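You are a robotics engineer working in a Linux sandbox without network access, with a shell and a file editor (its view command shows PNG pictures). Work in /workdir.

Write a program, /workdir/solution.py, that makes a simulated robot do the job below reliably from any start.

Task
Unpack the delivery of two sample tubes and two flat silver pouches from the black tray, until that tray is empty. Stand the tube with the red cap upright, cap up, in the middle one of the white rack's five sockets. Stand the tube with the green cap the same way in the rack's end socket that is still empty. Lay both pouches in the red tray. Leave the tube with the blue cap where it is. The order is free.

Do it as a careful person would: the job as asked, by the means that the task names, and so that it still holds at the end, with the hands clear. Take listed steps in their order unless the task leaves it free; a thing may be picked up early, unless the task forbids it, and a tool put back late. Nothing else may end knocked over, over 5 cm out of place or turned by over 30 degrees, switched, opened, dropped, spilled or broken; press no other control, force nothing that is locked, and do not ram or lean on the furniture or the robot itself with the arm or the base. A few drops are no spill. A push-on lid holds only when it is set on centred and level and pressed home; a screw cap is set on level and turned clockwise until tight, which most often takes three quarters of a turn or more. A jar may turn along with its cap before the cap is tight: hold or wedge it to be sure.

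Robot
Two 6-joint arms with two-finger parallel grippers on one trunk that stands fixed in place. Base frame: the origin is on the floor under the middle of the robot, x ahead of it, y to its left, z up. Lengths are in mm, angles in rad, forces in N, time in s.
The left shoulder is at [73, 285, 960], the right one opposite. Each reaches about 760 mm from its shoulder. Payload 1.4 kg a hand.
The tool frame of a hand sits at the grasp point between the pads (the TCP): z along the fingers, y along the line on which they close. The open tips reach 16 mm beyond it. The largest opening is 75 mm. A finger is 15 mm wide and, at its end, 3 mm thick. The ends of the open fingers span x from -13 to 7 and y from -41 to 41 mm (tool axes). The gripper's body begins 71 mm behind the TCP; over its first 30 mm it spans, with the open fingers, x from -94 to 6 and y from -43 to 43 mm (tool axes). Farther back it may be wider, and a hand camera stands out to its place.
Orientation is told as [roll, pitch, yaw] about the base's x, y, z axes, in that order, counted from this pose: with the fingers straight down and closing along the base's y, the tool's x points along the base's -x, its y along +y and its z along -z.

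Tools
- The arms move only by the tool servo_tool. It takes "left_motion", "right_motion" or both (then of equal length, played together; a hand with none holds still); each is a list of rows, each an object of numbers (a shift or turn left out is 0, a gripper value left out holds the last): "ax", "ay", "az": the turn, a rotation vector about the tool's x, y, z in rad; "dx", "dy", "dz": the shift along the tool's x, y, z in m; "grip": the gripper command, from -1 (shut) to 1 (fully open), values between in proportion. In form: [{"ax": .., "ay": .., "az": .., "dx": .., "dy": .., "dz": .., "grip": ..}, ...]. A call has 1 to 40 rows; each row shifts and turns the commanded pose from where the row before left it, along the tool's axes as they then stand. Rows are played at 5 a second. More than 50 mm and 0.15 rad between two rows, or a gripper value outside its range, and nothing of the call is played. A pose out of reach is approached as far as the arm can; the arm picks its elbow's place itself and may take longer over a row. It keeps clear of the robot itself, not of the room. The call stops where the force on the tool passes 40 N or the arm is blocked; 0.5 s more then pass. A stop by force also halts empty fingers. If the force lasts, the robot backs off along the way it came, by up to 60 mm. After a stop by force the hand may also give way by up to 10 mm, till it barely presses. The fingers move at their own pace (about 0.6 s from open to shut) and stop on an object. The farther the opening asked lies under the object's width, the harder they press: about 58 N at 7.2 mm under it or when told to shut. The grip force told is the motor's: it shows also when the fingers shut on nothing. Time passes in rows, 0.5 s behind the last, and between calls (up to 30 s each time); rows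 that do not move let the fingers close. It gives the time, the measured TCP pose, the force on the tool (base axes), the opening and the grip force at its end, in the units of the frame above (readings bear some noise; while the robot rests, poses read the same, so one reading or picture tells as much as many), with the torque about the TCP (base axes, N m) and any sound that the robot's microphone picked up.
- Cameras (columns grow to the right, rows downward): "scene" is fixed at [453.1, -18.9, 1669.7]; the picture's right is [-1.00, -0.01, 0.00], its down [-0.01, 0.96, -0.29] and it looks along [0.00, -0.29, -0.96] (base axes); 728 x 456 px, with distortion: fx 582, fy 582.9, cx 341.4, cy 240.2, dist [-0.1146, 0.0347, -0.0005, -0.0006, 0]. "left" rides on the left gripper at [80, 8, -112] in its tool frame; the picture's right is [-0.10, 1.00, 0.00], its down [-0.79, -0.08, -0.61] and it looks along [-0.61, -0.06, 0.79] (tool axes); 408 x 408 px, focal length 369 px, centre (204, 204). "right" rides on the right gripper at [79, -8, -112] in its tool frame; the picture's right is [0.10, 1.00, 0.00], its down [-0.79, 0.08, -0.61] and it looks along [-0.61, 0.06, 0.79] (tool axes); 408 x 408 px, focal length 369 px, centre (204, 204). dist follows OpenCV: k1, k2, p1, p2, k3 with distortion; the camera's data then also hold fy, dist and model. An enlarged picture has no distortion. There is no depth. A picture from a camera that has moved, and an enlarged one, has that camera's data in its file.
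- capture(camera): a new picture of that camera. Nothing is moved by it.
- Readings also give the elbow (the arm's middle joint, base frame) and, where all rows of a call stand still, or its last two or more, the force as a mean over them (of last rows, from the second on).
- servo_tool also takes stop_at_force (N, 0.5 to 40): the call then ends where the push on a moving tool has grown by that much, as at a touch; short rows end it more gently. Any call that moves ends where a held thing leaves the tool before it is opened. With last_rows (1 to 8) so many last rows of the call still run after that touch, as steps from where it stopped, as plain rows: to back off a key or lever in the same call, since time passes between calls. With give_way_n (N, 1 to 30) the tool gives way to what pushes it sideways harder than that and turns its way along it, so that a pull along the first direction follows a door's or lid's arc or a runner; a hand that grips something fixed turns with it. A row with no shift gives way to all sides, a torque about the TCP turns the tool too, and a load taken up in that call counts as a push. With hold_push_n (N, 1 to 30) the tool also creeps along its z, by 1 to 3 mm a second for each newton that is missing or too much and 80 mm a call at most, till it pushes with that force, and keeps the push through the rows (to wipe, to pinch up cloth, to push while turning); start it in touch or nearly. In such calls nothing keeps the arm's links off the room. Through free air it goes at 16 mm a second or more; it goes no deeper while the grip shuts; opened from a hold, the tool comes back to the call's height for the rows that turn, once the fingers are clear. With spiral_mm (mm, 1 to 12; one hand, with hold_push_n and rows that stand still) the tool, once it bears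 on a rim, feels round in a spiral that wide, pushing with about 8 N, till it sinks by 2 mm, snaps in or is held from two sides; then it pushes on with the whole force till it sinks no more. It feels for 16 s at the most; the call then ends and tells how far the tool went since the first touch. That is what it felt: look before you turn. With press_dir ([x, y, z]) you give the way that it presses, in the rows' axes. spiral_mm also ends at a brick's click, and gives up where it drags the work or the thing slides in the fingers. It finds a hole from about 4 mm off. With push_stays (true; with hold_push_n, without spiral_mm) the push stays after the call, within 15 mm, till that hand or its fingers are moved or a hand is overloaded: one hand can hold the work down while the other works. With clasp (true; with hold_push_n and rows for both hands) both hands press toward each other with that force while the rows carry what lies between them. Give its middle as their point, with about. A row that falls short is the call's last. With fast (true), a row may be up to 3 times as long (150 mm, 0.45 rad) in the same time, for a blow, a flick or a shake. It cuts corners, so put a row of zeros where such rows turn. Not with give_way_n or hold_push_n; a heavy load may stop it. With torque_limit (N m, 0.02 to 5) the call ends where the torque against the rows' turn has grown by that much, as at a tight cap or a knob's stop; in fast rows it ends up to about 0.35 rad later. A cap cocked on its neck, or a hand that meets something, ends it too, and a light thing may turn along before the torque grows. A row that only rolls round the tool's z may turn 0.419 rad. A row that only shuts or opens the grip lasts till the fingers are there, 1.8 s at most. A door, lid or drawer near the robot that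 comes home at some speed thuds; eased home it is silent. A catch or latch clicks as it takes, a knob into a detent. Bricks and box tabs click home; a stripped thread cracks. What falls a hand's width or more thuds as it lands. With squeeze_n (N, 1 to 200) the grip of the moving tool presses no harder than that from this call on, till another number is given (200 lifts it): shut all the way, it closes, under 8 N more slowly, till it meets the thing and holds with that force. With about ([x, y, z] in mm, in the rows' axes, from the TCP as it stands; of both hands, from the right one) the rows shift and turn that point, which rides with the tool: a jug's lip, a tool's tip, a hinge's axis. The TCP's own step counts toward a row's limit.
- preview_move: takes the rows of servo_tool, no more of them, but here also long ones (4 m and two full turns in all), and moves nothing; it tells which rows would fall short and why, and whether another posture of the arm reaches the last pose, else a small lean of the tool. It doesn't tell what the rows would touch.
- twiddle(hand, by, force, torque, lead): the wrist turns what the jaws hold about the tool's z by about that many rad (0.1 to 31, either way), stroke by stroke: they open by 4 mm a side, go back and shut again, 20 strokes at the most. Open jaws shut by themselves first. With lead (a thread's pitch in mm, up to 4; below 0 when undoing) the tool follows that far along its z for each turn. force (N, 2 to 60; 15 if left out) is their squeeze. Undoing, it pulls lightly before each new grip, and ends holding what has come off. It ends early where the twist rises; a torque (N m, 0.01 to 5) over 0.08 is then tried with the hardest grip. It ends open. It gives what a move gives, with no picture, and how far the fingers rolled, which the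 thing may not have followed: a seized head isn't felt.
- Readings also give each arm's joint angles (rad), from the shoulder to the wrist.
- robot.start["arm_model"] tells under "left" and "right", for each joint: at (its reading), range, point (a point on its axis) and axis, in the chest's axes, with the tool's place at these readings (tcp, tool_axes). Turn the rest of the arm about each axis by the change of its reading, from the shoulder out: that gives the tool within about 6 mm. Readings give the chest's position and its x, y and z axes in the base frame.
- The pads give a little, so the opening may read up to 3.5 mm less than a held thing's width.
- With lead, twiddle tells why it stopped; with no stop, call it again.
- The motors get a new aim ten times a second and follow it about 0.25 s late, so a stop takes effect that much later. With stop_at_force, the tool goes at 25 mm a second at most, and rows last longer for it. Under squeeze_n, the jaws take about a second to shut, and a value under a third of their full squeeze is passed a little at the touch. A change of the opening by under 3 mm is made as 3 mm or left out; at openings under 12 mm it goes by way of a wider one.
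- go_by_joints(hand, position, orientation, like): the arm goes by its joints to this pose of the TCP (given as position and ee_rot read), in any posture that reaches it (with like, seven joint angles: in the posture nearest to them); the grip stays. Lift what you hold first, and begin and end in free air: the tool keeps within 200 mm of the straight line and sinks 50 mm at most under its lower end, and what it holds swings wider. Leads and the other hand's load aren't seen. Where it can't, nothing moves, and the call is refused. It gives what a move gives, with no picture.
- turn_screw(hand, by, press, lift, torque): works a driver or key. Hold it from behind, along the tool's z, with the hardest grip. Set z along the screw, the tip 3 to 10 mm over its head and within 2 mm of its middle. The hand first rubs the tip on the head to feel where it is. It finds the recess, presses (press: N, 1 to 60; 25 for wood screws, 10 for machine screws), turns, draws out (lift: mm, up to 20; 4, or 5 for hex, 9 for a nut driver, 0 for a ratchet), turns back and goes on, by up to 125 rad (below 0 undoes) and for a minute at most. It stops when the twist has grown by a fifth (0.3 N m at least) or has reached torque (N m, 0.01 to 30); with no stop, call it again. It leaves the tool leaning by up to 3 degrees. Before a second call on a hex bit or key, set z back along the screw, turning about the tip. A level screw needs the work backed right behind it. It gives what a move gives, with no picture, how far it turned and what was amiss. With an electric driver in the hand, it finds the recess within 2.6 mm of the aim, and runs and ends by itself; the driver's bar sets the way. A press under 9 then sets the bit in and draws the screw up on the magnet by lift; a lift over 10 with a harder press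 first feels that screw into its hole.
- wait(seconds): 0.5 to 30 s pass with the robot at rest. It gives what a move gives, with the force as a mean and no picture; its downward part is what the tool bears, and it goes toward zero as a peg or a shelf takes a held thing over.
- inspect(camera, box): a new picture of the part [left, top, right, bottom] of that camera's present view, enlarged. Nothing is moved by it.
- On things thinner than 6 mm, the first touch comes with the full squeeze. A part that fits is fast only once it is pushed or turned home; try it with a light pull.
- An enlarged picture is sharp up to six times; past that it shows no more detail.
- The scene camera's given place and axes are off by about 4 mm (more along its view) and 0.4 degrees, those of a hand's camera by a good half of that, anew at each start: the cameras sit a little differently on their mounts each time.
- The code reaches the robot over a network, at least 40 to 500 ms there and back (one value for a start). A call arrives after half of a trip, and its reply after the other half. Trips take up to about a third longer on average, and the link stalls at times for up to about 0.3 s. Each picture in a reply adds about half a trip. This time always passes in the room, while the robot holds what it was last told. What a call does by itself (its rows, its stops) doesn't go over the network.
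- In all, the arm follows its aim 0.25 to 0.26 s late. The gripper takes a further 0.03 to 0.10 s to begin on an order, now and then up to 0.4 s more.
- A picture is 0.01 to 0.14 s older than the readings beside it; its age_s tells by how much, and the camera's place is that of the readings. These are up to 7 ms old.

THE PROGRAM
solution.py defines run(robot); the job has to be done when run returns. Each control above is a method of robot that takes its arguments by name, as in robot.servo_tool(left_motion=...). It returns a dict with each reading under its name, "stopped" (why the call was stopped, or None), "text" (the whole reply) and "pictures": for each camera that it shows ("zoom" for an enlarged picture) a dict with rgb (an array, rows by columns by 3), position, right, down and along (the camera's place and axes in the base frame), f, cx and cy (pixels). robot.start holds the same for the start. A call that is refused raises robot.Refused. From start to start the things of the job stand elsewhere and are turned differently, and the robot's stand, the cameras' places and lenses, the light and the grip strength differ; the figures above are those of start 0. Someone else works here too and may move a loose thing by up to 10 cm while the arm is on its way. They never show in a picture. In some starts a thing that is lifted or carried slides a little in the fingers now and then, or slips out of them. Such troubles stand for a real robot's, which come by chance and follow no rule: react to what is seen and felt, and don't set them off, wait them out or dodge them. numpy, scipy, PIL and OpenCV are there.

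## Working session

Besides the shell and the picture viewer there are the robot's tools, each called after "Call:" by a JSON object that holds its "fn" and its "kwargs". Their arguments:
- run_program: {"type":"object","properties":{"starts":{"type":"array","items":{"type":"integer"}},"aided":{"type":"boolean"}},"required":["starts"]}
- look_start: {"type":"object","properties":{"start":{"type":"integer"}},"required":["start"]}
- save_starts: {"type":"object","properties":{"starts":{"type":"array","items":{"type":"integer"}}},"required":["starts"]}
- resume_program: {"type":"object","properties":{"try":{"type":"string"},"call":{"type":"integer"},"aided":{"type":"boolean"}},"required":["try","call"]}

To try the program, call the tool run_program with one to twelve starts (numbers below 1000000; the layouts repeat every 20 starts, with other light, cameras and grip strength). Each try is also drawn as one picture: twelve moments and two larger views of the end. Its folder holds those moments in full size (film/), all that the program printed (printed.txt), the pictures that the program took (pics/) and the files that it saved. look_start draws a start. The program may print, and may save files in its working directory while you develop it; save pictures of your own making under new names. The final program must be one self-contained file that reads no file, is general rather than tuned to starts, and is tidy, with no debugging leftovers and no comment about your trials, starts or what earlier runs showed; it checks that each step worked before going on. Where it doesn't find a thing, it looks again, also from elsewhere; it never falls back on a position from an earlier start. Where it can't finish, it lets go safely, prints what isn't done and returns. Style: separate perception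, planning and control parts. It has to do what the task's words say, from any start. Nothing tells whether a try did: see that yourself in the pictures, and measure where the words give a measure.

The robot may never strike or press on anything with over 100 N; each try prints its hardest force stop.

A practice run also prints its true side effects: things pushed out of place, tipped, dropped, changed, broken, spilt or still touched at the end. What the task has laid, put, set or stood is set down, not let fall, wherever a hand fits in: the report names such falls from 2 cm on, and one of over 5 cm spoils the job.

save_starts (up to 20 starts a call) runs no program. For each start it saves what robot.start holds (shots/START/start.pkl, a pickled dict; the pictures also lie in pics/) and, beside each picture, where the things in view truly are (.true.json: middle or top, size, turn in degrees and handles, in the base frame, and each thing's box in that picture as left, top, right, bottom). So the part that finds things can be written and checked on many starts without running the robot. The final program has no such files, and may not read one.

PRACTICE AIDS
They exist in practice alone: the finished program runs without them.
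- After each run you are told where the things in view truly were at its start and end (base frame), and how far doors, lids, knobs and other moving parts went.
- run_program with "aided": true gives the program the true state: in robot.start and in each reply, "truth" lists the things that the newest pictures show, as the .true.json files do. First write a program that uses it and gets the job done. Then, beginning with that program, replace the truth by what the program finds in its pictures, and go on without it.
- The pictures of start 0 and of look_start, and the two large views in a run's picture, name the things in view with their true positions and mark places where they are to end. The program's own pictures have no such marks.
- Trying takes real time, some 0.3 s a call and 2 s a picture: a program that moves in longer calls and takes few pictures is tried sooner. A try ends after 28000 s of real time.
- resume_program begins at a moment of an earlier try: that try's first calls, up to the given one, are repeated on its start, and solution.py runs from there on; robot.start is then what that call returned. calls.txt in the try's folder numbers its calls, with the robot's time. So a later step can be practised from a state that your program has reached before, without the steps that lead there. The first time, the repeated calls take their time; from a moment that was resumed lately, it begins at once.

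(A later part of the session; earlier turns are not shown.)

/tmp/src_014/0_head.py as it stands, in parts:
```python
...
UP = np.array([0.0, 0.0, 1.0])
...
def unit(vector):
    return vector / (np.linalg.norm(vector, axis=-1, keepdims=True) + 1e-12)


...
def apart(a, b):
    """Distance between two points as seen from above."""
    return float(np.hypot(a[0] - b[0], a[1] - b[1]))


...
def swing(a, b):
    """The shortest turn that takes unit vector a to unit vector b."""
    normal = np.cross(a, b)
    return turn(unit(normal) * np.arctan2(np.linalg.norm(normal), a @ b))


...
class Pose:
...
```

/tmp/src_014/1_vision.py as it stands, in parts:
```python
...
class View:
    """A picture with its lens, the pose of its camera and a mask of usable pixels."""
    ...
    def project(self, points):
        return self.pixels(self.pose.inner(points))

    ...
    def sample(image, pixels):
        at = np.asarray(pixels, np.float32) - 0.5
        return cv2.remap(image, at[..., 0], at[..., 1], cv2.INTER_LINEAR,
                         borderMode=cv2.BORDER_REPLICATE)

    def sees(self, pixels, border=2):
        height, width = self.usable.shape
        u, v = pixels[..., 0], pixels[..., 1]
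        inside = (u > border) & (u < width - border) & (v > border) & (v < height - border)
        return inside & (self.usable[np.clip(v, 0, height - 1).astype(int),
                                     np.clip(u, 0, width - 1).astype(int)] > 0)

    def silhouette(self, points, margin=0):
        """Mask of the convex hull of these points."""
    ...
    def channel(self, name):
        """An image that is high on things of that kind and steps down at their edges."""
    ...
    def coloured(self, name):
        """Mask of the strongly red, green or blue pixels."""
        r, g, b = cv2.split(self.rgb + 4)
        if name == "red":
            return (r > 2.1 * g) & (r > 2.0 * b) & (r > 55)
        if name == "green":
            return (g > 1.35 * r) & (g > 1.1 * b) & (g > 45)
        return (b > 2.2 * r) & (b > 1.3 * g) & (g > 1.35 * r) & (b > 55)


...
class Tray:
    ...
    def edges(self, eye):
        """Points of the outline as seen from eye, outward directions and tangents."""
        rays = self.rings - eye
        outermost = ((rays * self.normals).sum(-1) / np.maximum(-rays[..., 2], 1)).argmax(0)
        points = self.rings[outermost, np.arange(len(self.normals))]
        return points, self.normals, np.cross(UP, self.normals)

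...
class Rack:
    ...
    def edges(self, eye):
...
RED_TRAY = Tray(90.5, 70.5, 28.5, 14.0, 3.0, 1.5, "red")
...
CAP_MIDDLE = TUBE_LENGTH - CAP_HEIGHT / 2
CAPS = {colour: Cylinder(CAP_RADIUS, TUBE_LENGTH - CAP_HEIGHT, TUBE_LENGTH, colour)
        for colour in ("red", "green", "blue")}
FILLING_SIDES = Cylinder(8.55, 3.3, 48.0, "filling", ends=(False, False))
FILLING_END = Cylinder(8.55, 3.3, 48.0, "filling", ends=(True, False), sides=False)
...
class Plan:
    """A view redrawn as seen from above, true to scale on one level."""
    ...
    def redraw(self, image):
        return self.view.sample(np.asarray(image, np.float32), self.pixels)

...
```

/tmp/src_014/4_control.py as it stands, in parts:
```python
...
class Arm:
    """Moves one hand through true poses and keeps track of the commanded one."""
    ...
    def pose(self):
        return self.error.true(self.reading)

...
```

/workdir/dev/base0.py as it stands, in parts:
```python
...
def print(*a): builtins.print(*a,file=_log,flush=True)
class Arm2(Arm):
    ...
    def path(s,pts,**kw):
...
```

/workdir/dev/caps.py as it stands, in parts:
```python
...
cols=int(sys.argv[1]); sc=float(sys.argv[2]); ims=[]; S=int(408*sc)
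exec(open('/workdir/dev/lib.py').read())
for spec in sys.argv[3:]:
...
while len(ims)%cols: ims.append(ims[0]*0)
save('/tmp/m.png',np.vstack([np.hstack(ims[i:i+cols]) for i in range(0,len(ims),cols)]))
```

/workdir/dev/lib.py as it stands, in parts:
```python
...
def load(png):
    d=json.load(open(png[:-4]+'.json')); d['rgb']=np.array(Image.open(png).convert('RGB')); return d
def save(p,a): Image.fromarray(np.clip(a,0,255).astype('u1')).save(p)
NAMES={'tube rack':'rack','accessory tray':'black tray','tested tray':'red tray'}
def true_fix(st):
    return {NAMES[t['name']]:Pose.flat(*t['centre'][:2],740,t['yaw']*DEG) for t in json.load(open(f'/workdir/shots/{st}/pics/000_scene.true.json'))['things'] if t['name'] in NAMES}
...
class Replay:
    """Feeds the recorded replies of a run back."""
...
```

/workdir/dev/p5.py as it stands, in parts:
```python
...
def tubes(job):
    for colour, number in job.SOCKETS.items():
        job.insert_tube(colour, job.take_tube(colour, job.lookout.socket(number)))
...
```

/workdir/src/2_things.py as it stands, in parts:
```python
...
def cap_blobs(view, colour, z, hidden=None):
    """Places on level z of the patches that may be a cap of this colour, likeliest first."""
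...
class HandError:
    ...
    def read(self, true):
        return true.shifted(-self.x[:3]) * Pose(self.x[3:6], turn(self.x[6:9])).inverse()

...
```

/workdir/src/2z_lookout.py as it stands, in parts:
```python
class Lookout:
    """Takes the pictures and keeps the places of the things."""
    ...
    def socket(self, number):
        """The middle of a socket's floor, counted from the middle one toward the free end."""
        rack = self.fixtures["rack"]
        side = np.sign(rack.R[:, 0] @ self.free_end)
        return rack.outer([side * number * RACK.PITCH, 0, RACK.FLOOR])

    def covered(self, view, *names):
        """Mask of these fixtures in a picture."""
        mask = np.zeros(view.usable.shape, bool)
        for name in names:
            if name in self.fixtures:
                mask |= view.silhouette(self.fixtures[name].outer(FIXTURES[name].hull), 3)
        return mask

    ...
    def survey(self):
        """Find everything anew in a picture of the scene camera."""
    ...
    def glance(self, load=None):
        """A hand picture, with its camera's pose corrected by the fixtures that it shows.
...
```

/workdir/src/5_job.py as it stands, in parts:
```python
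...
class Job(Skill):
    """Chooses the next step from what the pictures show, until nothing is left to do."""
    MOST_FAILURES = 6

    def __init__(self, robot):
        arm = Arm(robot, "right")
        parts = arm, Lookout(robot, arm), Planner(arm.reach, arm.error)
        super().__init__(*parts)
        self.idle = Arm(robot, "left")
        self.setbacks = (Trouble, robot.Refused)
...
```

```bash
cd /workdir; for s in 0 1 2 3 4 5 6 7 8 9 10 15; do echo "== $s $(grep -h 'DROP\|TROUBLE' runs/021_start$s/log.txt | cut -d']' -f2- | tr '\n' ' ')"; grep -h TUBES runs/021_start$s/log.txt | sed 's/name:suspension tube, //g; s/box:([^)]*)//g' | cut -c1-420; done; cat > /tmp/t6.py <<'Q'
import pickle,numpy as np,cv2,sys
exec(open('/workdir/dev/lib.py').read())
ims=[]
for s in sys.argv[1:]:
    c=pickle.load(open(f'/workdir/runs/021_start{s}/calls.pkl','rb'))
    last=[i for i,x in enumerate(c) if x[0]=='capture' and x[1]['camera']=='scene'][-1]
    p=c[last][2]['pictures']['scene']; b=true_fix(int(s))['black tray'].p
    pl=Plan(View(p),750,((b[0]-180,b[1]-100),(b[0]+180,b[1]+260)),360/300); im=pl.redraw(np.asarray(p['rgb']))[::-1][:300,:300]
    row=[im]+[cv2.resize(np.asarray(x[2]['pictures']['right']['rgb']),(300,300),interpolation=cv2.INTER_AREA) for x in c[last+1:] if x[0]=='capture']
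    while len(row)<5: row.append(row[0]*0)
    r=np.hstack(row[:5]).clip(0,255).astype('u1').copy(); cv2.putText(r,s,(3,14),0,.5,(255,255,0)); ims.append(r)
save('/tmp/m.png',np.vstack(ims))
Q
python3 /tmp/t6.py 0 1 2 4 5; cp /tmp/m.png /tmp/m1.png; python3 /tmp/t6.py 6 7 8 9 10 15
```

```text
== 0  DROP green 0.83  DROP red 0.41 
[59s #31] TUBES ({centre:(559.00, -374.00, 786.00), size:(22.00, 22.00, 85.00), yaw:-27.00, tilt:0, foot_top_z:(744.00, 829.00)}, {centre:(546.00, -305.00, 791.00), size:(22.00, 22.00, 85.00), yaw:-4.00, tilt:90, foot_top_z:(777.00, 805.00)}, {centre:(460.00, -300.00, 787.00), size:(22.00, 22.00, 85.00), yaw:0.00, tilt:0, foot_top_z:(745.00, 830.00)})
== 1  DROP green 0.69  DROP red 1.19 
[65s #31] TUBES ({centre:(540.00, -287.00, 751.00), size:(22.00, 22.00, 85.00), yaw:-92.00, tilt:90, foot_top_z:(736.00, 767.00)}, {centre:(502.00, -324.00, 755.00), size:(22.00, 22.00, 85.00), yaw:-89.00, tilt:90, foot_top_z:(743.00, 767.00)}, {centre:(460.00, -248.00, 787.00), size:(22.00, 22.00, 85.00), yaw:-1.00, tilt:0, foot_top_z:(745.00, 830.00)})
== 2  DROP green 0.40  DROP red 0.44 
[59s #31] TUBES ({centre:(491.00, -365.00, 786.00), size:(22.00, 22.00, 85.00), yaw:11.00, tilt:0, foot_top_z:(744.00, 829.00)}, {centre:(449.00, -431.00, 755.00), size:(22.00, 22.00, 85.00), yaw:-20.00, tilt:90, foot_top_z:(740.00, 771.00)}, {centre:(410.00, -300.00, 787.00), size:(22.00, 22.00, 85.00), yaw:0.00, tilt:0, foot_top_z:(745.00, 830.00)})
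== 3  DROP green 0.20  DROP red 0.37 
[60s #31] TUBES ({centre:(578.00, -392.00, 786.00), size:(22.00, 22.00, 85.00), yaw:4.00, tilt:0, foot_top_z:(744.00, 829.00)}, {centre:(498.00, -398.00, 786.00), size:(22.00, 22.00, 85.00), yaw:2.00, tilt:0, foot_top_z:(744.00, 829.00)}, {centre:(460.00, -300.00, 787.00), size:(22.00, 22.00, 85.00), yaw:0.00, tilt:0, foot_top_z:(745.00, 830.00)})
== 4  DROP green 1.18  DROP red 0.69 
[69s #31] TUBES ({centre:(484.00, -444.00, 755.00), size:(22.00, 22.00, 85.00), yaw:116.00, tilt:90, foot_top_z:(740.00, 771.00)}, {centre:(663.00, -340.00, 751.00), size:(22.00, 22.00, 85.00), yaw:90.00, tilt:90, foot_top_z:(737.00, 765.00)}, {centre:(460.00, -300.00, 787.00), size:(22.00, 22.00, 85.00), yaw:0.00, tilt:0, foot_top_z:(745.00, 830.00)})
== 5  DROP green 1.03  DROP red 1.03 
[55s #31] TUBES ({centre:(454.00, -346.00, 784.00), size:(22.00, 22.00, 85.00), yaw:13.00, tilt:27, foot_top_z:(740.00, 828.00)}, {centre:(567.00, -338.00, 751.00), size:(22.00, 22.00, 85.00), yaw:90.00, tilt:90, foot_top_z:(737.00, 766.00)}, {centre:(410.00, -300.00, 787.00), size:(22.00, 22.00, 85.00), yaw:0.00, tilt:0, foot_top_z:(745.00, 830.00)})
== 6  DROP green 0.72  DROP red 0.49 
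[50s #30] TUBES ({centre:(385.00, -505.00, 756.00), size:(22.00, 22.00, 85.00), yaw:32.00, tilt:91, foot_top_z:(739.00, 772.00)}, {centre:(499.00, -494.00, 755.00), size:(22.00, 22.00, 85.00), yaw:162.00, tilt:90, foot_top_z:(740.00, 770.00)}, {centre:(410.00, -350.00, 787.00), size:(22.00, 22.00, 85.00), yaw:0.00, tilt:0, foot_top_z:(745.00, 830.00)})
== 7  DROP green 0.82  DROP red 1.13 
[64s #31] TUBES ({centre:(471.00, -337.00, 768.00), size:(22.00, 22.00, 85.00), yaw:56.00, tilt:108, foot_top_z:(741.00, 795.00)}, {centre:(601.00, -273.00, 756.00), size:(22.00, 22.00, 85.00), yaw:-73.00, tilt:96, foot_top_z:(735.00, 776.00)}, {centre:(410.00, -250.00, 787.00), size:(22.00, 22.00, 85.00), yaw:2.00, tilt:0, foot_top_z:(745.00, 830.00)})
== 8  DROP green 0.48  DROP red 1.24 
[55s #31] TUBES ({centre:(376.00, -339.00, 751.00), size:(22.00, 22.00, 85.00), yaw:-90.00, tilt:90, foot_top_z:(738.00, 764.00)}, {centre:(469.00, -380.00, 786.00), size:(22.00, 22.00, 85.00), yaw:4.00, tilt:0, foot_top_z:(744.00, 829.00)}, {centre:(410.00, -300.00, 787.00), size:(22.00, 22.00, 85.00), yaw:0.00, tilt:0, foot_top_z:(745.00, 830.00)})
== 9  DROP green 1.10  DROP red 0.43 
[58s #31] TUBES ({centre:(488.00, -348.00, 755.00), size:(22.00, 22.00, 85.00), yaw:-76.00, tilt:90, foot_top_z:(744.00, 766.00)}, {centre:(592.00, -297.00, 782.00), size:(22.00, 22.00, 85.00), yaw:13.00, tilt:33, foot_top_z:(739.00, 825.00)}, {centre:(460.00, -249.00, 787.00), size:(22.00, 22.00, 85.00), yaw:1.00, tilt:0, foot_top_z:(745.00, 830.00)})
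== 10  DROP green 1.20 
[33s #17] TUBES ({centre:(595.00, -501.00, 755.00), size:(22.00, 22.00, 85.00), yaw:-151.00, tilt:90, foot_top_z:(739.00, 771.00)}, {centre:(560.00, -449.00, 755.00), size:(22.00, 22.00, 85.00), yaw:119.00, tilt:90, foot_top_z:(740.00, 771.00)}, {centre:(410.00, -350.00, 787.00), size:(22.00, 22.00, 85.00), yaw:0.00, tilt:0, foot_top_z:(745.00, 830.00)})
== 15  DROP green 0.90  DROP red 1.04 
[56s #31] TUBES ({centre:(376.00, -290.00, 751.00), size:(22.00, 22.00, 85.00), yaw:-90.00, tilt:90, foot_top_z:(735.00, 767.00)}, {centre:(630.00, -286.00, 751.00), size:(22.00, 22.00, 85.00), yaw:-85.00, tilt:90, foot_top_z:(737.00, 765.00)}, {centre:(410.00, -250.00, 787.00), size:(22.00, 22.00, 85.00), yaw:0.00, tilt:0, foot_top_z:(745.00, 830.00)})
```

View /tmp/m1.png

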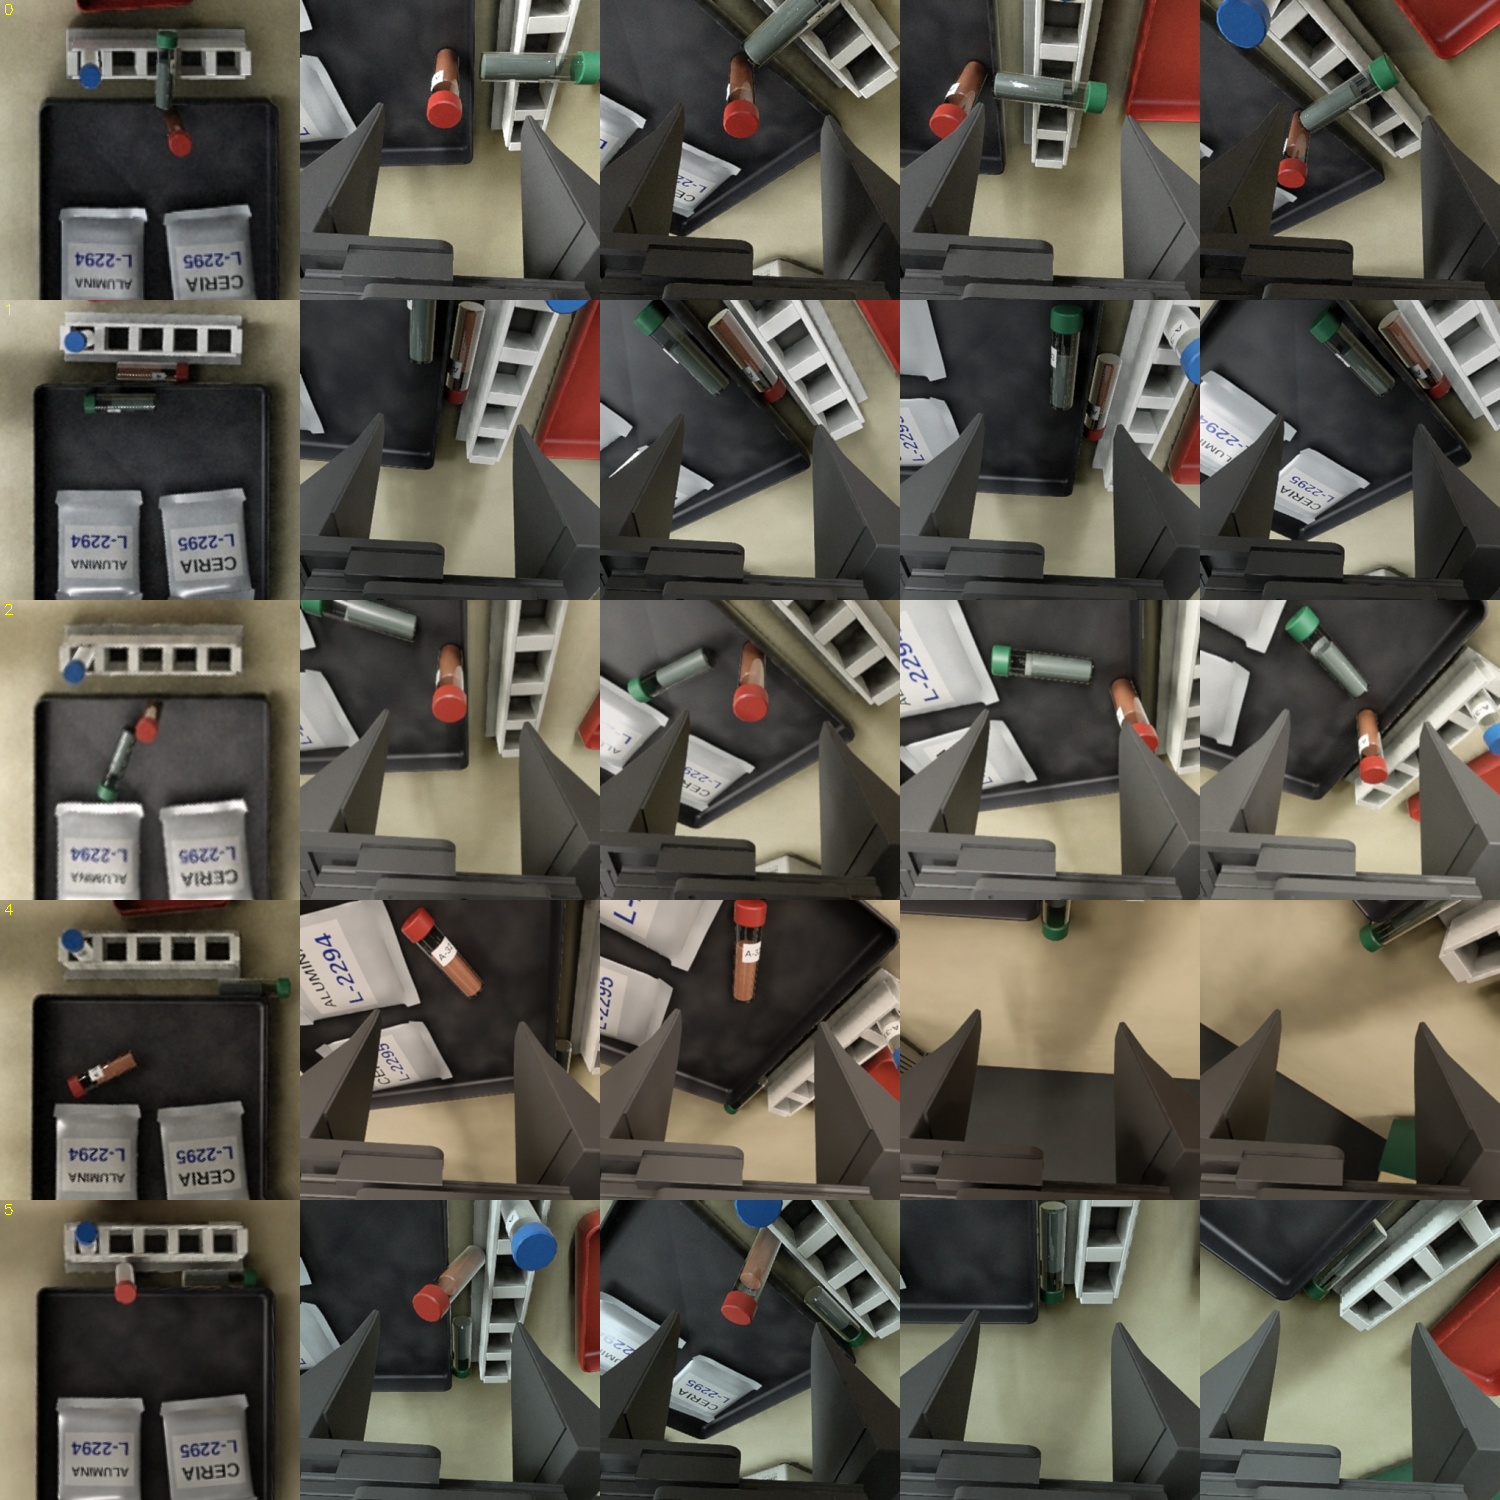

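View /tmp/m.png

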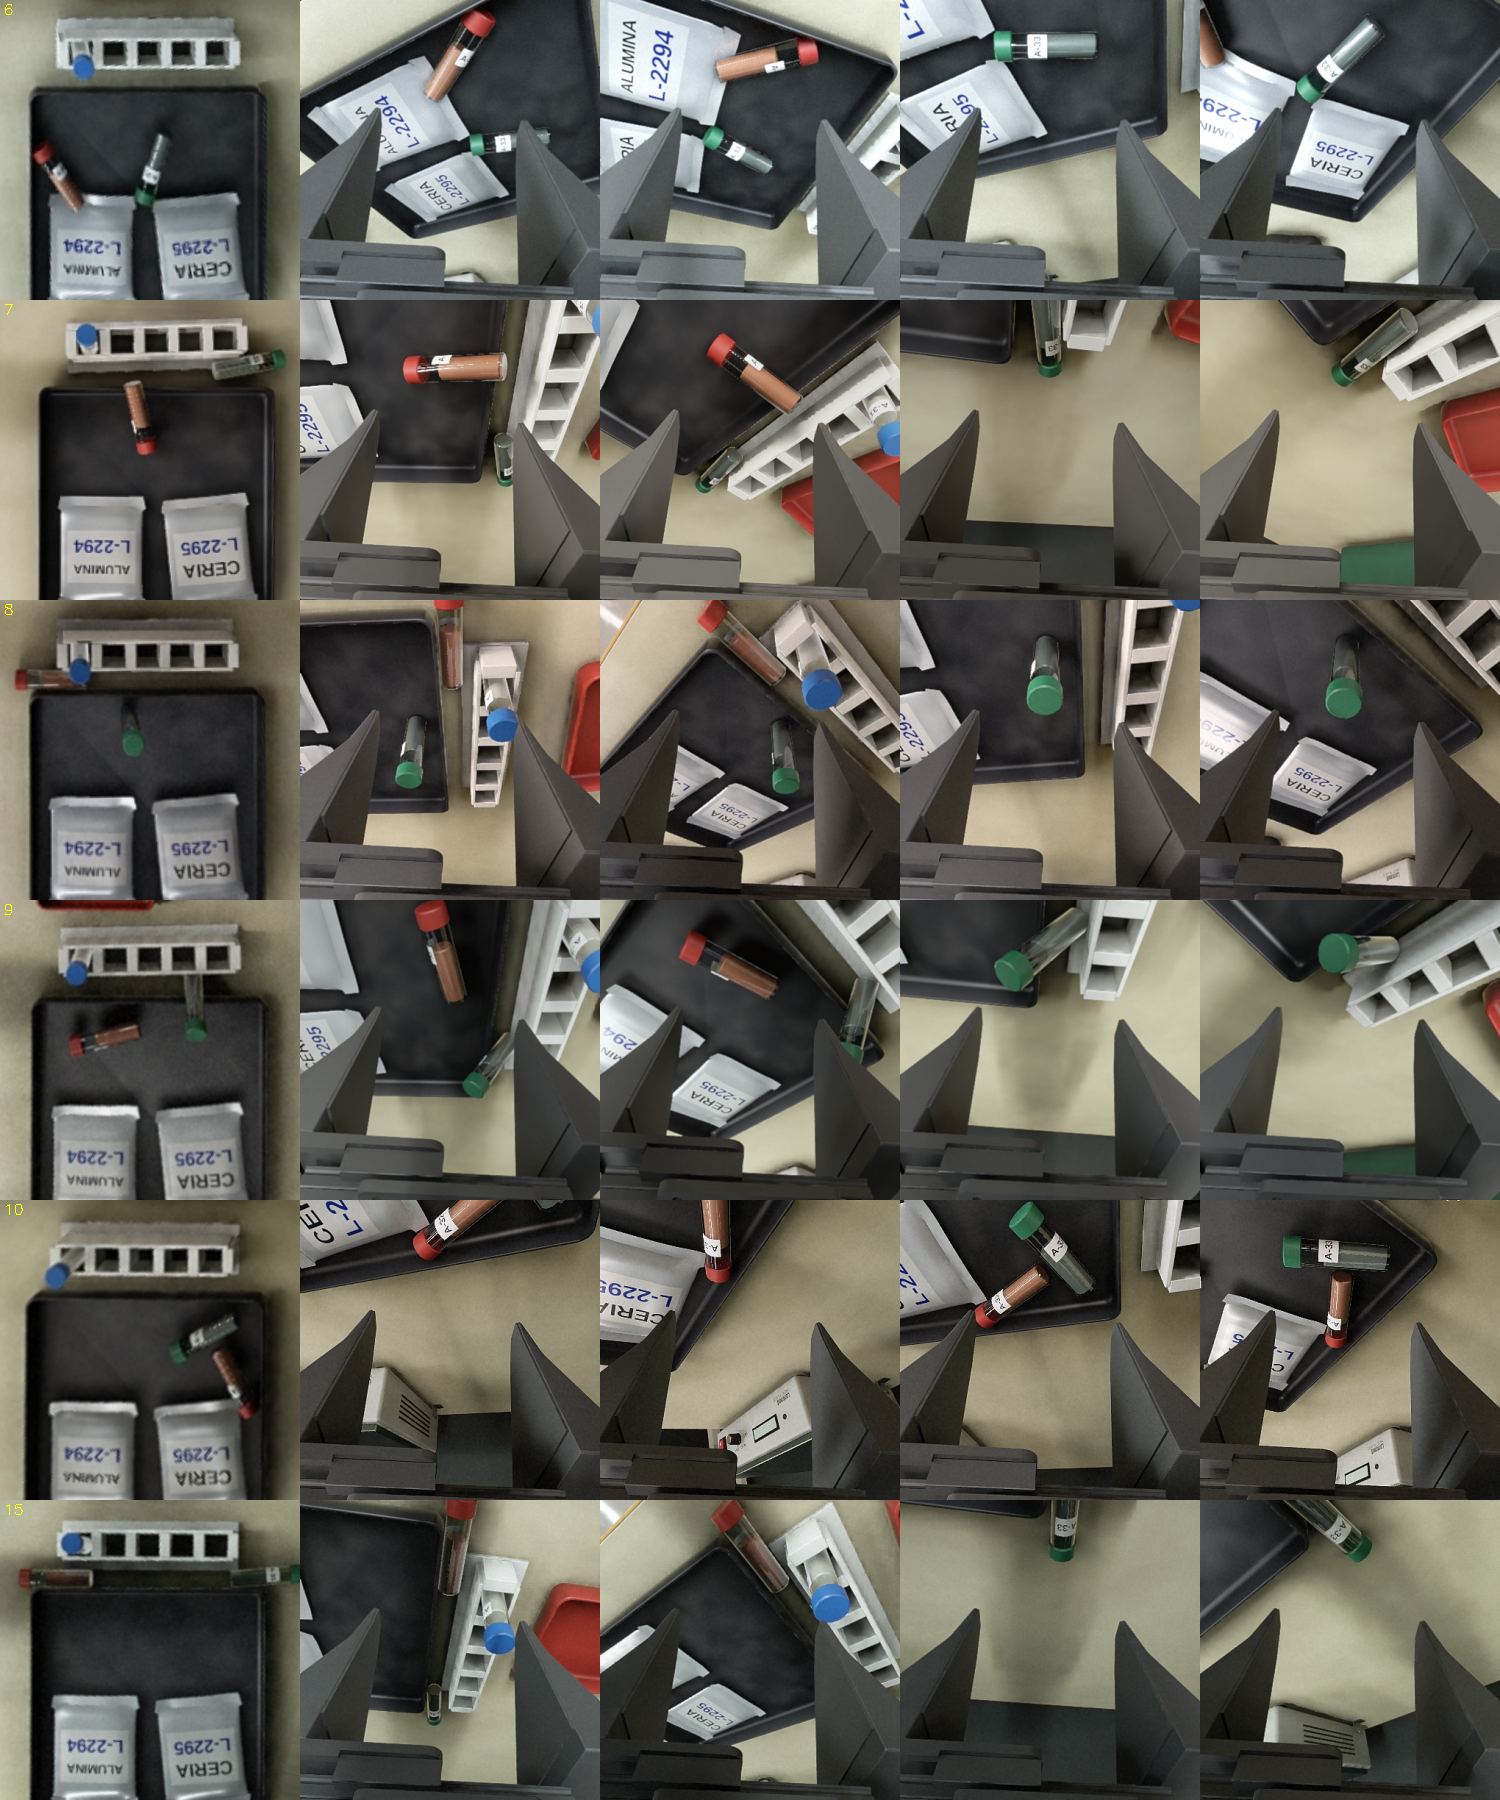

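```bash
cd /workdir; cp -r src /tmp/src_021; cat > /tmp/fallen.py <<'Q'
def crossing(origins, rays):
    """The point nearest to all these lines, and its distance from the farthest."""
    across = np.eye(3) - rays[:, :, None] * rays[:, None, :]
    point = np.linalg.lstsq(across.sum(0), np.einsum("nij,nj->i", across, origins), rcond=None)[0]
    return point, np.linalg.norm(np.einsum("nij,nj->ni", across, point - origins), axis=1).max()


def locate_cap(views, sightings):
    """The middle of a cap, from the points that it may cover in each view; None if they disagree."""
    seen = [(view.pose.p, points[:3]) for view, points in zip(views, sightings) if points]
    for count in range(len(seen), 1, -1):
        found = []
        for chosen in itertools.combinations(seen, count):
            eyes = np.array([eye for eye, _ in chosen])
            found += [crossing(eyes, unit(np.array(points) - eyes))
                      for points in itertools.product(*[points for _, points in chosen])]
        point, miss = min(found, key=lambda f: f[1])
        if miss < 9:
            return point
    return None


def tube_through(cap, axis):
    return Pose(cap - axis * CAP_MIDDLE, swing(UP, axis))


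def outline_steps(view, image, shape, pose, width):
    """The image's step from inside to outside a shape, along the seen part of its outline."""
    points, outward, _ = shape.edges(pose.inner(view.pose.p))
    pixels = view.project(pose.outer([points - width * outward, points + width * outward]))
    inner, outer = view.sample(image, pixels)
    return (inner - outer), view.sees(pixels).all(0)


def likeness(view, colour, tube):
    """How much a picture looks like a tube in this pose."""
    steps, seen = outline_steps(view, view.channel(colour), CAPS[colour], tube, 1.5)
    cap = np.clip(steps[seen], 0, 0.5).sum() / len(steps) * 2
    steps, seen = outline_steps(view, view.log, FILLING_SIDES, tube, 3.0)
    if not len(steps):
        return cap, 0, 0
    sides = np.linalg.norm((np.clip(steps, -.4, .4) * seen[:, None]).reshape(2, -1, 3).mean(1), axis=1)
    steps, seen = outline_steps(view, view.log, FILLING_END, tube, 2.0)
    end = np.linalg.norm((np.clip(steps, -.4, .4) * seen[:, None]).mean(0))
    return cap, sides.min(), end
Q
cat > /tmp/t7.py <<'Q'
import itertools
exec(open('/workdir/dev/lib.py').read())
def note(*a,**k): pass
exec(open('/tmp/fallen.py').read())
data=[]
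for s in (0,1,2,3,4,5,6,7,8,9,10,15):
    r = Replay(f'021_start{s}'); arm = Arm(r,'right'); lk = Lookout(r,arm); hv=[]
    last=[i for i,x in enumerate(r.calls) if x[0]=='capture' and x[1]['camera']=='scene'][-1]
    for i,(name,kw,rep) in enumerate(r.calls):
        if i == 0: continue
        if name == 'capture':
            r.i = i-1
            if kw['camera']=='scene':
                prev=getattr(lk,'first_view',None); lk.survey(); sv=View(rep['pictures']['scene']); truth=rep['truth']
            else:
                v,tool,seen = lk.glance()
                if i>last: hv.append(v)
        elif 'right_position' in rep: arm.reply = rep
    tf=[t for t in truth if t['name']=='tube rack'][0]
    off=lk.fixtures['rack'].p-np.r_[tf['centre'][:2],740]
    ts=[t for t in truth if t['name']=='suspension tube' and apart(t['centre'],lk.socket(-2)-off)>10]
    for k,t in enumerate(ts):
        data.append(dict(s=s,k=k,views=[sv]+hv[2*k:2*k+2],truth=t,off=off,bench=lk.bench,fixtures=lk.fixtures,tubes=lk.tubes,first=lk.first_view))
pickle.dump(data,open('/tmp/fallen.pkl','wb'))
Q
python3 /tmp/t7.py; ls -la /tmp/fallen.pkl
```

```text
Traceback (most recent call last):
  File "/tmp/t7.py", line 19, in <module>
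    tf=[t for t in truth if t['name']=='tube rack'][0]
       ~~~~~~~~~~~~~~~~~~~~~~~~~~~~~~~~~~~~~~~~~~~~^^^
IndexError: list index out of range
ls: cannot access '/tmp/fallen.pkl': No such file or directory
```

```bash
cd /workdir; cat > /tmp/t8.py <<'Q'
import itertools
exec(open('/workdir/dev/lib.py').read())
def note(*a,**k): pass
exec(open('/tmp/fallen.py').read())
data=pickle.load(open('/tmp/fallen.pkl','rb'))
for d in data:
    t=d['truth']; c=np.array(t['centre'])+d['off']; best=None
    for colour in ('red','green'):
        sg=[cap_blobs(v,colour,d['bench']+45, v.silhouette(d['fixtures']['red tray'].outer(RED_TRAY.hull),3) if colour=='red' else None) for v in d['views']]
        cap=locate_cap(d['views'],sg)
        print(d['s'],d['k'],colour,[len(x) for x in sg],None if cap is None else (cap-d['off'],round(np.linalg.norm(cap-c),1)),t['centre'],t['tilt'])
Q
python3 /tmp/t8.py
```

```text
Traceback (most recent call last):
  File "/tmp/t8.py", line 5, in <module>
    data=pickle.load(open('/tmp/fallen.pkl','rb'))
                     ~~~~^^^^^^^^^^^^^^^^^^^^^^^^
FileNotFoundError: [Errno 2] No such file or directory: '/tmp/fallen.pkl'
```

```bash
cd /workdir; sed -i "s/tf=\[t for t in truth if t\['name'\]=='tube rack'\]\[0\]/tf=[t for t in truth if t['name']=='tested tray'][0]/; s/off=lk.fixtures\['rack'\]/off=lk.fixtures['red tray']/" /tmp/t7.py; python3 /tmp/t7.py; python3 /tmp/t8.py
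```

```text
0 0 red [1, 1, 1] (array([ 559.28, -373.93,  822.99]), np.float64(37.0)) [559.0, -374.0, 786.0] 0
0 0 green [1, 1, 0] (array([ 546.74, -269.35,  793.83]), np.float64(105.7)) [559.0, -374.0, 786.0] 0
0 1 red [1, 1, 1] (array([ 560.55, -376.04,  819.42]), np.float64(77.9)) [546.0, -305.0, 791.0] 90
0 1 green [1, 1, 1] (array([ 546.18, -269.15,  794.8 ]), np.float64(36.1)) [546.0, -305.0, 791.0] 90
1 0 red [1, 0, 0] None [540.0, -287.0, 751.0] 90
1 0 green [1, 0, 1] (array([ 465.02, -326.31,  762.32]), np.float64(85.4)) [540.0, -287.0, 751.0] 90
1 1 red [1, 0, 0] None [502.0, -324.0, 755.0] 90
1 1 green [1, 1, 1] (array([ 465.  , -326.49,  764.83]), np.float64(38.4)) [502.0, -324.0, 755.0] 90
2 0 red [1, 2, 1] (array([ 491.11, -364.92,  826.76]), np.float64(40.8)) [491.0, -365.0, 786.0] 0
2 0 green [1, 1, 1] (array([ 437.49, -467.01,  759.49]), np.float64(118.2)) [491.0, -365.0, 786.0] 0
2 1 red [1, 0, 3] (array([ 492.8 , -372.62,  815.38]), np.float64(94.7)) [449.0, -431.0, 755.0] 90
2 1 green [1, 1, 1] (array([ 439.38, -475.97,  753.52]), np.float64(46.0)) [449.0, -431.0, 755.0] 90
3 0 red [1, 1, 1] (array([ 578.46, -392.06,  820.93]), np.float64(34.9)) [578.0, -392.0, 786.0] 0
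3 0 green [1, 0, 1] (array([ 501.22, -398.93,  813.2 ]), np.float64(81.8)) [578.0, -392.0, 786.0] 0
3 1 red [1, 1, 1] (array([ 578.7 , -391.85,  821.98]), np.float64(88.6)) [498.0, -398.0, 786.0] 0
3 1 green [1, 1, 1] (array([ 497.24, -398.18,  822.76]), np.float64(36.8)) [498.0, -398.0, 786.0] 0
4 0 red [1, 1, 1] (array([ 450.48, -460.91,  759.34]), np.float64(37.8)) [484.0, -444.0, 755.0] 90
4 0 green [1, 0, 0] None [484.0, -444.0, 755.0] 90
4 1 red [1, 0, 0] None [663.0, -340.0, 751.0] 90
4 1 green [1, 1, 1] (array([ 698.67, -342.14,  758.06]), np.float64(36.4)) [663.0, -340.0, 751.0] 90
5 0 red [1, 1, 1] (array([ 455.18, -363.17,  814.69]), np.float64(35.2)) [454.0, -346.0, 784.0] 27
5 0 green [1, 0, 0] None [454.0, -346.0, 784.0] 27
5 1 red [1, 0, 0] None [567.0, -338.0, 751.0] 90
5 1 green [1, 1, 1] (array([ 602.73, -337.4 ,  761.41]), np.float64(37.2)) [567.0, -338.0, 751.0] 90
6 0 red [1, 1, 0] (array([ 369.9 , -473.25,  763.72]), np.float64(36.0)) [385.0, -505.0, 756.0] 91
6 0 green [1, 1, 1] (array([ 485.83, -528.55,  759.98]), np.float64(103.6)) [385.0, -505.0, 756.0] 91
6 1 red [1, 0, 0] None [499.0, -494.0, 755.0] 90
6 1 green [1, 1, 1] (array([ 488.52, -531.11,  757.74]), np.float64(38.7)) [499.0, -494.0, 755.0] 90
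7 0 red [1, 1, 1] (array([ 483.78, -370.86,  763.6 ]), np.float64(36.5)) [471.0, -337.0, 768.0] 108
7 0 green [1, 1, 1] (array([ 636.7 , -268.12,  759.8 ]), np.float64(179.6)) [471.0, -337.0, 768.0] 108
7 1 red [1, 0, 0] None [601.0, -273.0, 756.0] 96
7 1 green [1, 1, 1] (array([ 637.58, -267.71,  757.65]), np.float64(37.0)) [601.0, -273.0, 756.0] 96
8 0 red [1, 1, 1] (array([ 342.16, -338.02,  758.53]), np.float64(34.7)) [376.0, -339.0, 751.0] 90
8 0 green [1, 1, 1] (array([ 470.36, -381.53,  822.85]), np.float64(126.0)) [376.0, -339.0, 751.0] 90
8 1 red [1, 0, 0] None [469.0, -380.0, 786.0] 0
8 1 green [1, 1, 1] (array([ 470.42, -381.79,  822.1 ]), np.float64(36.2)) [469.0, -380.0, 786.0] 0
9 0 red [0, 1, 1] (array([ 451.93, -359.81,  755.63]), np.float64(38.0)) [488.0, -348.0, 755.0] 90
9 0 green [1, 1, 0] (array([ 590.79, -318.63,  813.39]), np.float64(121.8)) [488.0, -348.0, 755.0] 90
9 1 red [0, 0, 0] None [592.0, -297.0, 782.0] 33
9 1 green [1, 1, 1] (array([ 591.39, -319.22,  811.96]), np.float64(37.3)) [592.0, -297.0, 782.0] 33
10 0 red [0, 1, 1] (array([ 610.09, -529.72,  766.33]), np.float64(34.4)) [595.0, -501.0, 755.0] 90
10 0 green [3, 0, 0] None [595.0, -501.0, 755.0] 90
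10 1 red [0, 0, 1] None [560.0, -449.0, 755.0] 90
10 1 green [3, 1, 1] (array([ 524.3 , -465.3 ,  760.67]), np.float64(39.7)) [560.0, -449.0, 755.0] 90
15 0 red [0, 1, 1] (array([ 341.82, -289.46,  750.66]), np.float64(34.2)) [376.0, -290.0, 751.0] 90
15 0 green [2, 0, 0] None [376.0, -290.0, 751.0] 90
15 1 red [0, 0, 0] None [630.0, -286.0, 751.0] 90
15 1 green [2, 1, 1] (array([ 664.96, -282.1 ,  760.67]), np.float64(36.5)) [630.0, -286.0, 751.0] 90
```

```bash
cd /workdir; cat > /tmp/t9.py <<'Q'
import itertools
exec(open('/workdir/dev/lib.py').read())
data=pickle.load(open('/tmp/fallen.pkl','rb'))
ims=[]
for d in data:
    if d['truth']['tilt']<10: continue
    v=d['views'][0]; u=v.project(np.array(d['truth']['centre'])+d['off']).astype(int)
    a=np.pad(v.rgb,((50,50),(50,50),(0,0)))[u[1]+10:u[1]+90,u[0]+10:u[0]+90]; m=np.pad(v.coloured('red')|v.coloured('green'),50)[u[1]+10:u[1]+90,u[0]+10:u[0]+90]
    im=cv2.resize(np.vstack([a*1.3,np.repeat(m[...,None],3,2)*255]).clip(0,255).astype('u1'),None,fx=2,fy=2,interpolation=0); cv2.putText(im,f"{d['s']}.{d['k']}",(3,14),0,.5,(255,255,0)); ims.append(im)
while len(ims)%10: ims.append(ims[0]*0)
save('/tmp/m.png',np.vstack([np.hstack(ims[i:i+10]) for i in range(0,len(ims),10)]))
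Q
python3 /tmp/t9.py
```

```text
(no output)
```

View /tmp/m.png

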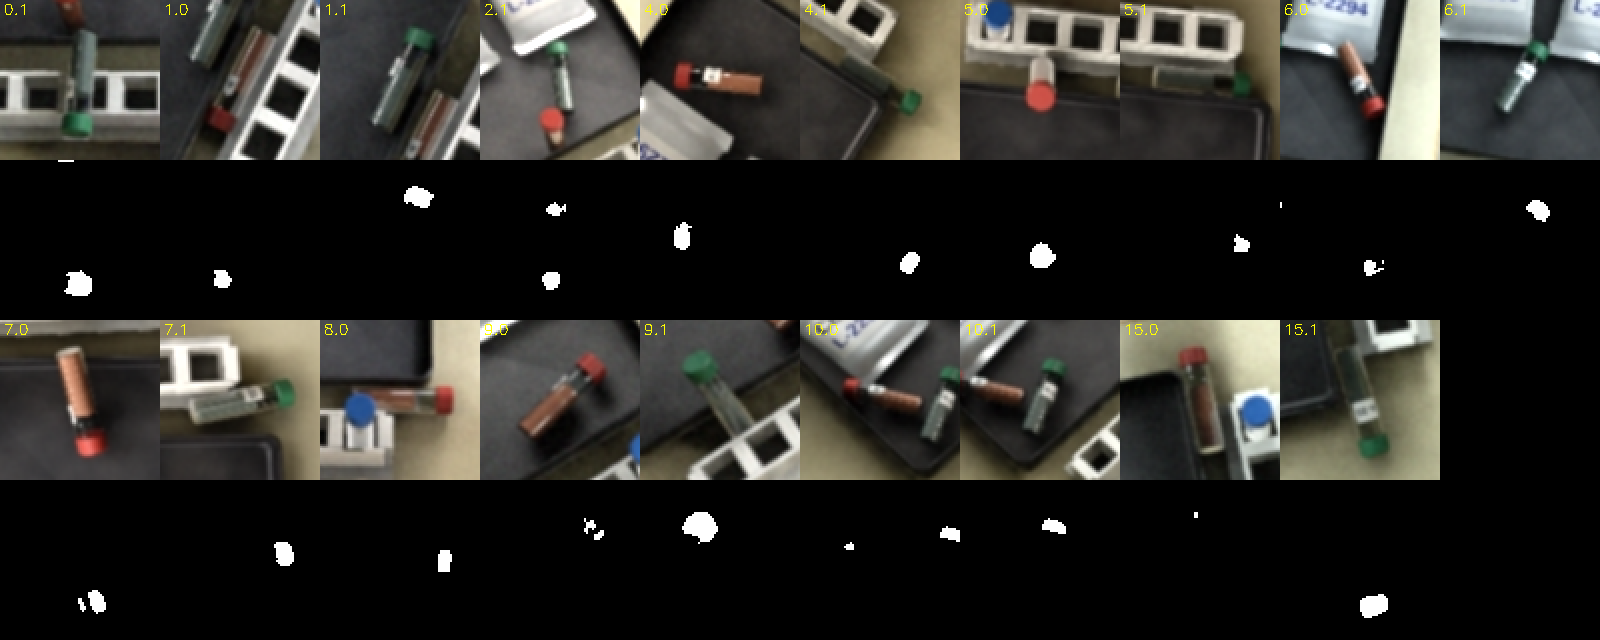

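```bash
cd /workdir; python3 - <<'Q'
import re
s=open('/workdir/src/1_vision.py').read()
s=s.replace('return (r > 2.1 * g) & (r > 2.0 * b) & (r > 55)','return (r > 1.6 * g) & (r > 1.5 * b) & (g - b < 0.18 * (r - b)) & (r > 45)')
open('/workdir/src/1_vision.py','w').write(s)
Q
python3 /tmp/t9.py; cat > /tmp/t10.py <<'Q'
exec(open('/workdir/dev/lib.py').read())
def note(*a,**k): pass
# all first surveys of recent runs + hand views at the red tube
for run in sorted(glob.glob('/workdir/runs/01[69]_*')+glob.glob('/workdir/runs/020_*')):
    run=os.path.basename(run); r=Replay(run); lk=Lookout(r,Arm(r,'right'))
    i=[k for k,x in enumerate(r.calls) if x[0]=='capture' and x[1]['camera']=='scene'][0]
    v=View(r.calls[i][2]['pictures']['scene']); lk.scene=lambda: v; lk.survey()
    print(run,(lk.tubes['red'].p-lk.fixtures['black tray'].p).round(1) if 'red' in lk.tubes else None, len(cap_blobs(v,'red',lk.bench+80,lk.covered(v,'red tray'))))
Q
python3 /tmp/t10.py
```

```text
016_start20 [59.8 90.5  4. ] 1
016_start21 [60.2 90.1  4. ] 1
016_start22 [59.9 90.3  4. ] 1
016_start23 [59.8 89.   4. ] 1
016_start24 [58.7 89.9  4. ] 1
016_start25 [60.2 88.7  4. ] 1
019_start26 [59.5 90.   4. ] 2
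019_start27 [58.5 90.4  4. ] 1
019_start28 [58.8 89.4  4. ] 1
019_start29 [61.9 90.6  4. ] 1
019_start30 [60.4 88.3  4. ] 1
019_start31 [59.3 89.9  4. ] 2
020_start0 [58.3 91.1  4. ] 1
020_start1 [60.  87.6  4. ] 1
020_start10 [59.9 89.4  4. ] 1
020_start15 [60.3 89.3  4. ] 1
020_start2 [59.2 89.8  4. ] 1
020_start3 [59.9 89.5  4. ] 1
020_start4 [59.8 90.9  3.9] 1
020_start5 [58.9 89.9  4. ] 1
020_start6 [59.8 89.7  4. ] 1
020_start7 [58.6 91.3  4. ] 1
020_start8 [59.4 89.8  4. ] 1
020_start9 [59.8 91.4  4. ] 1
```

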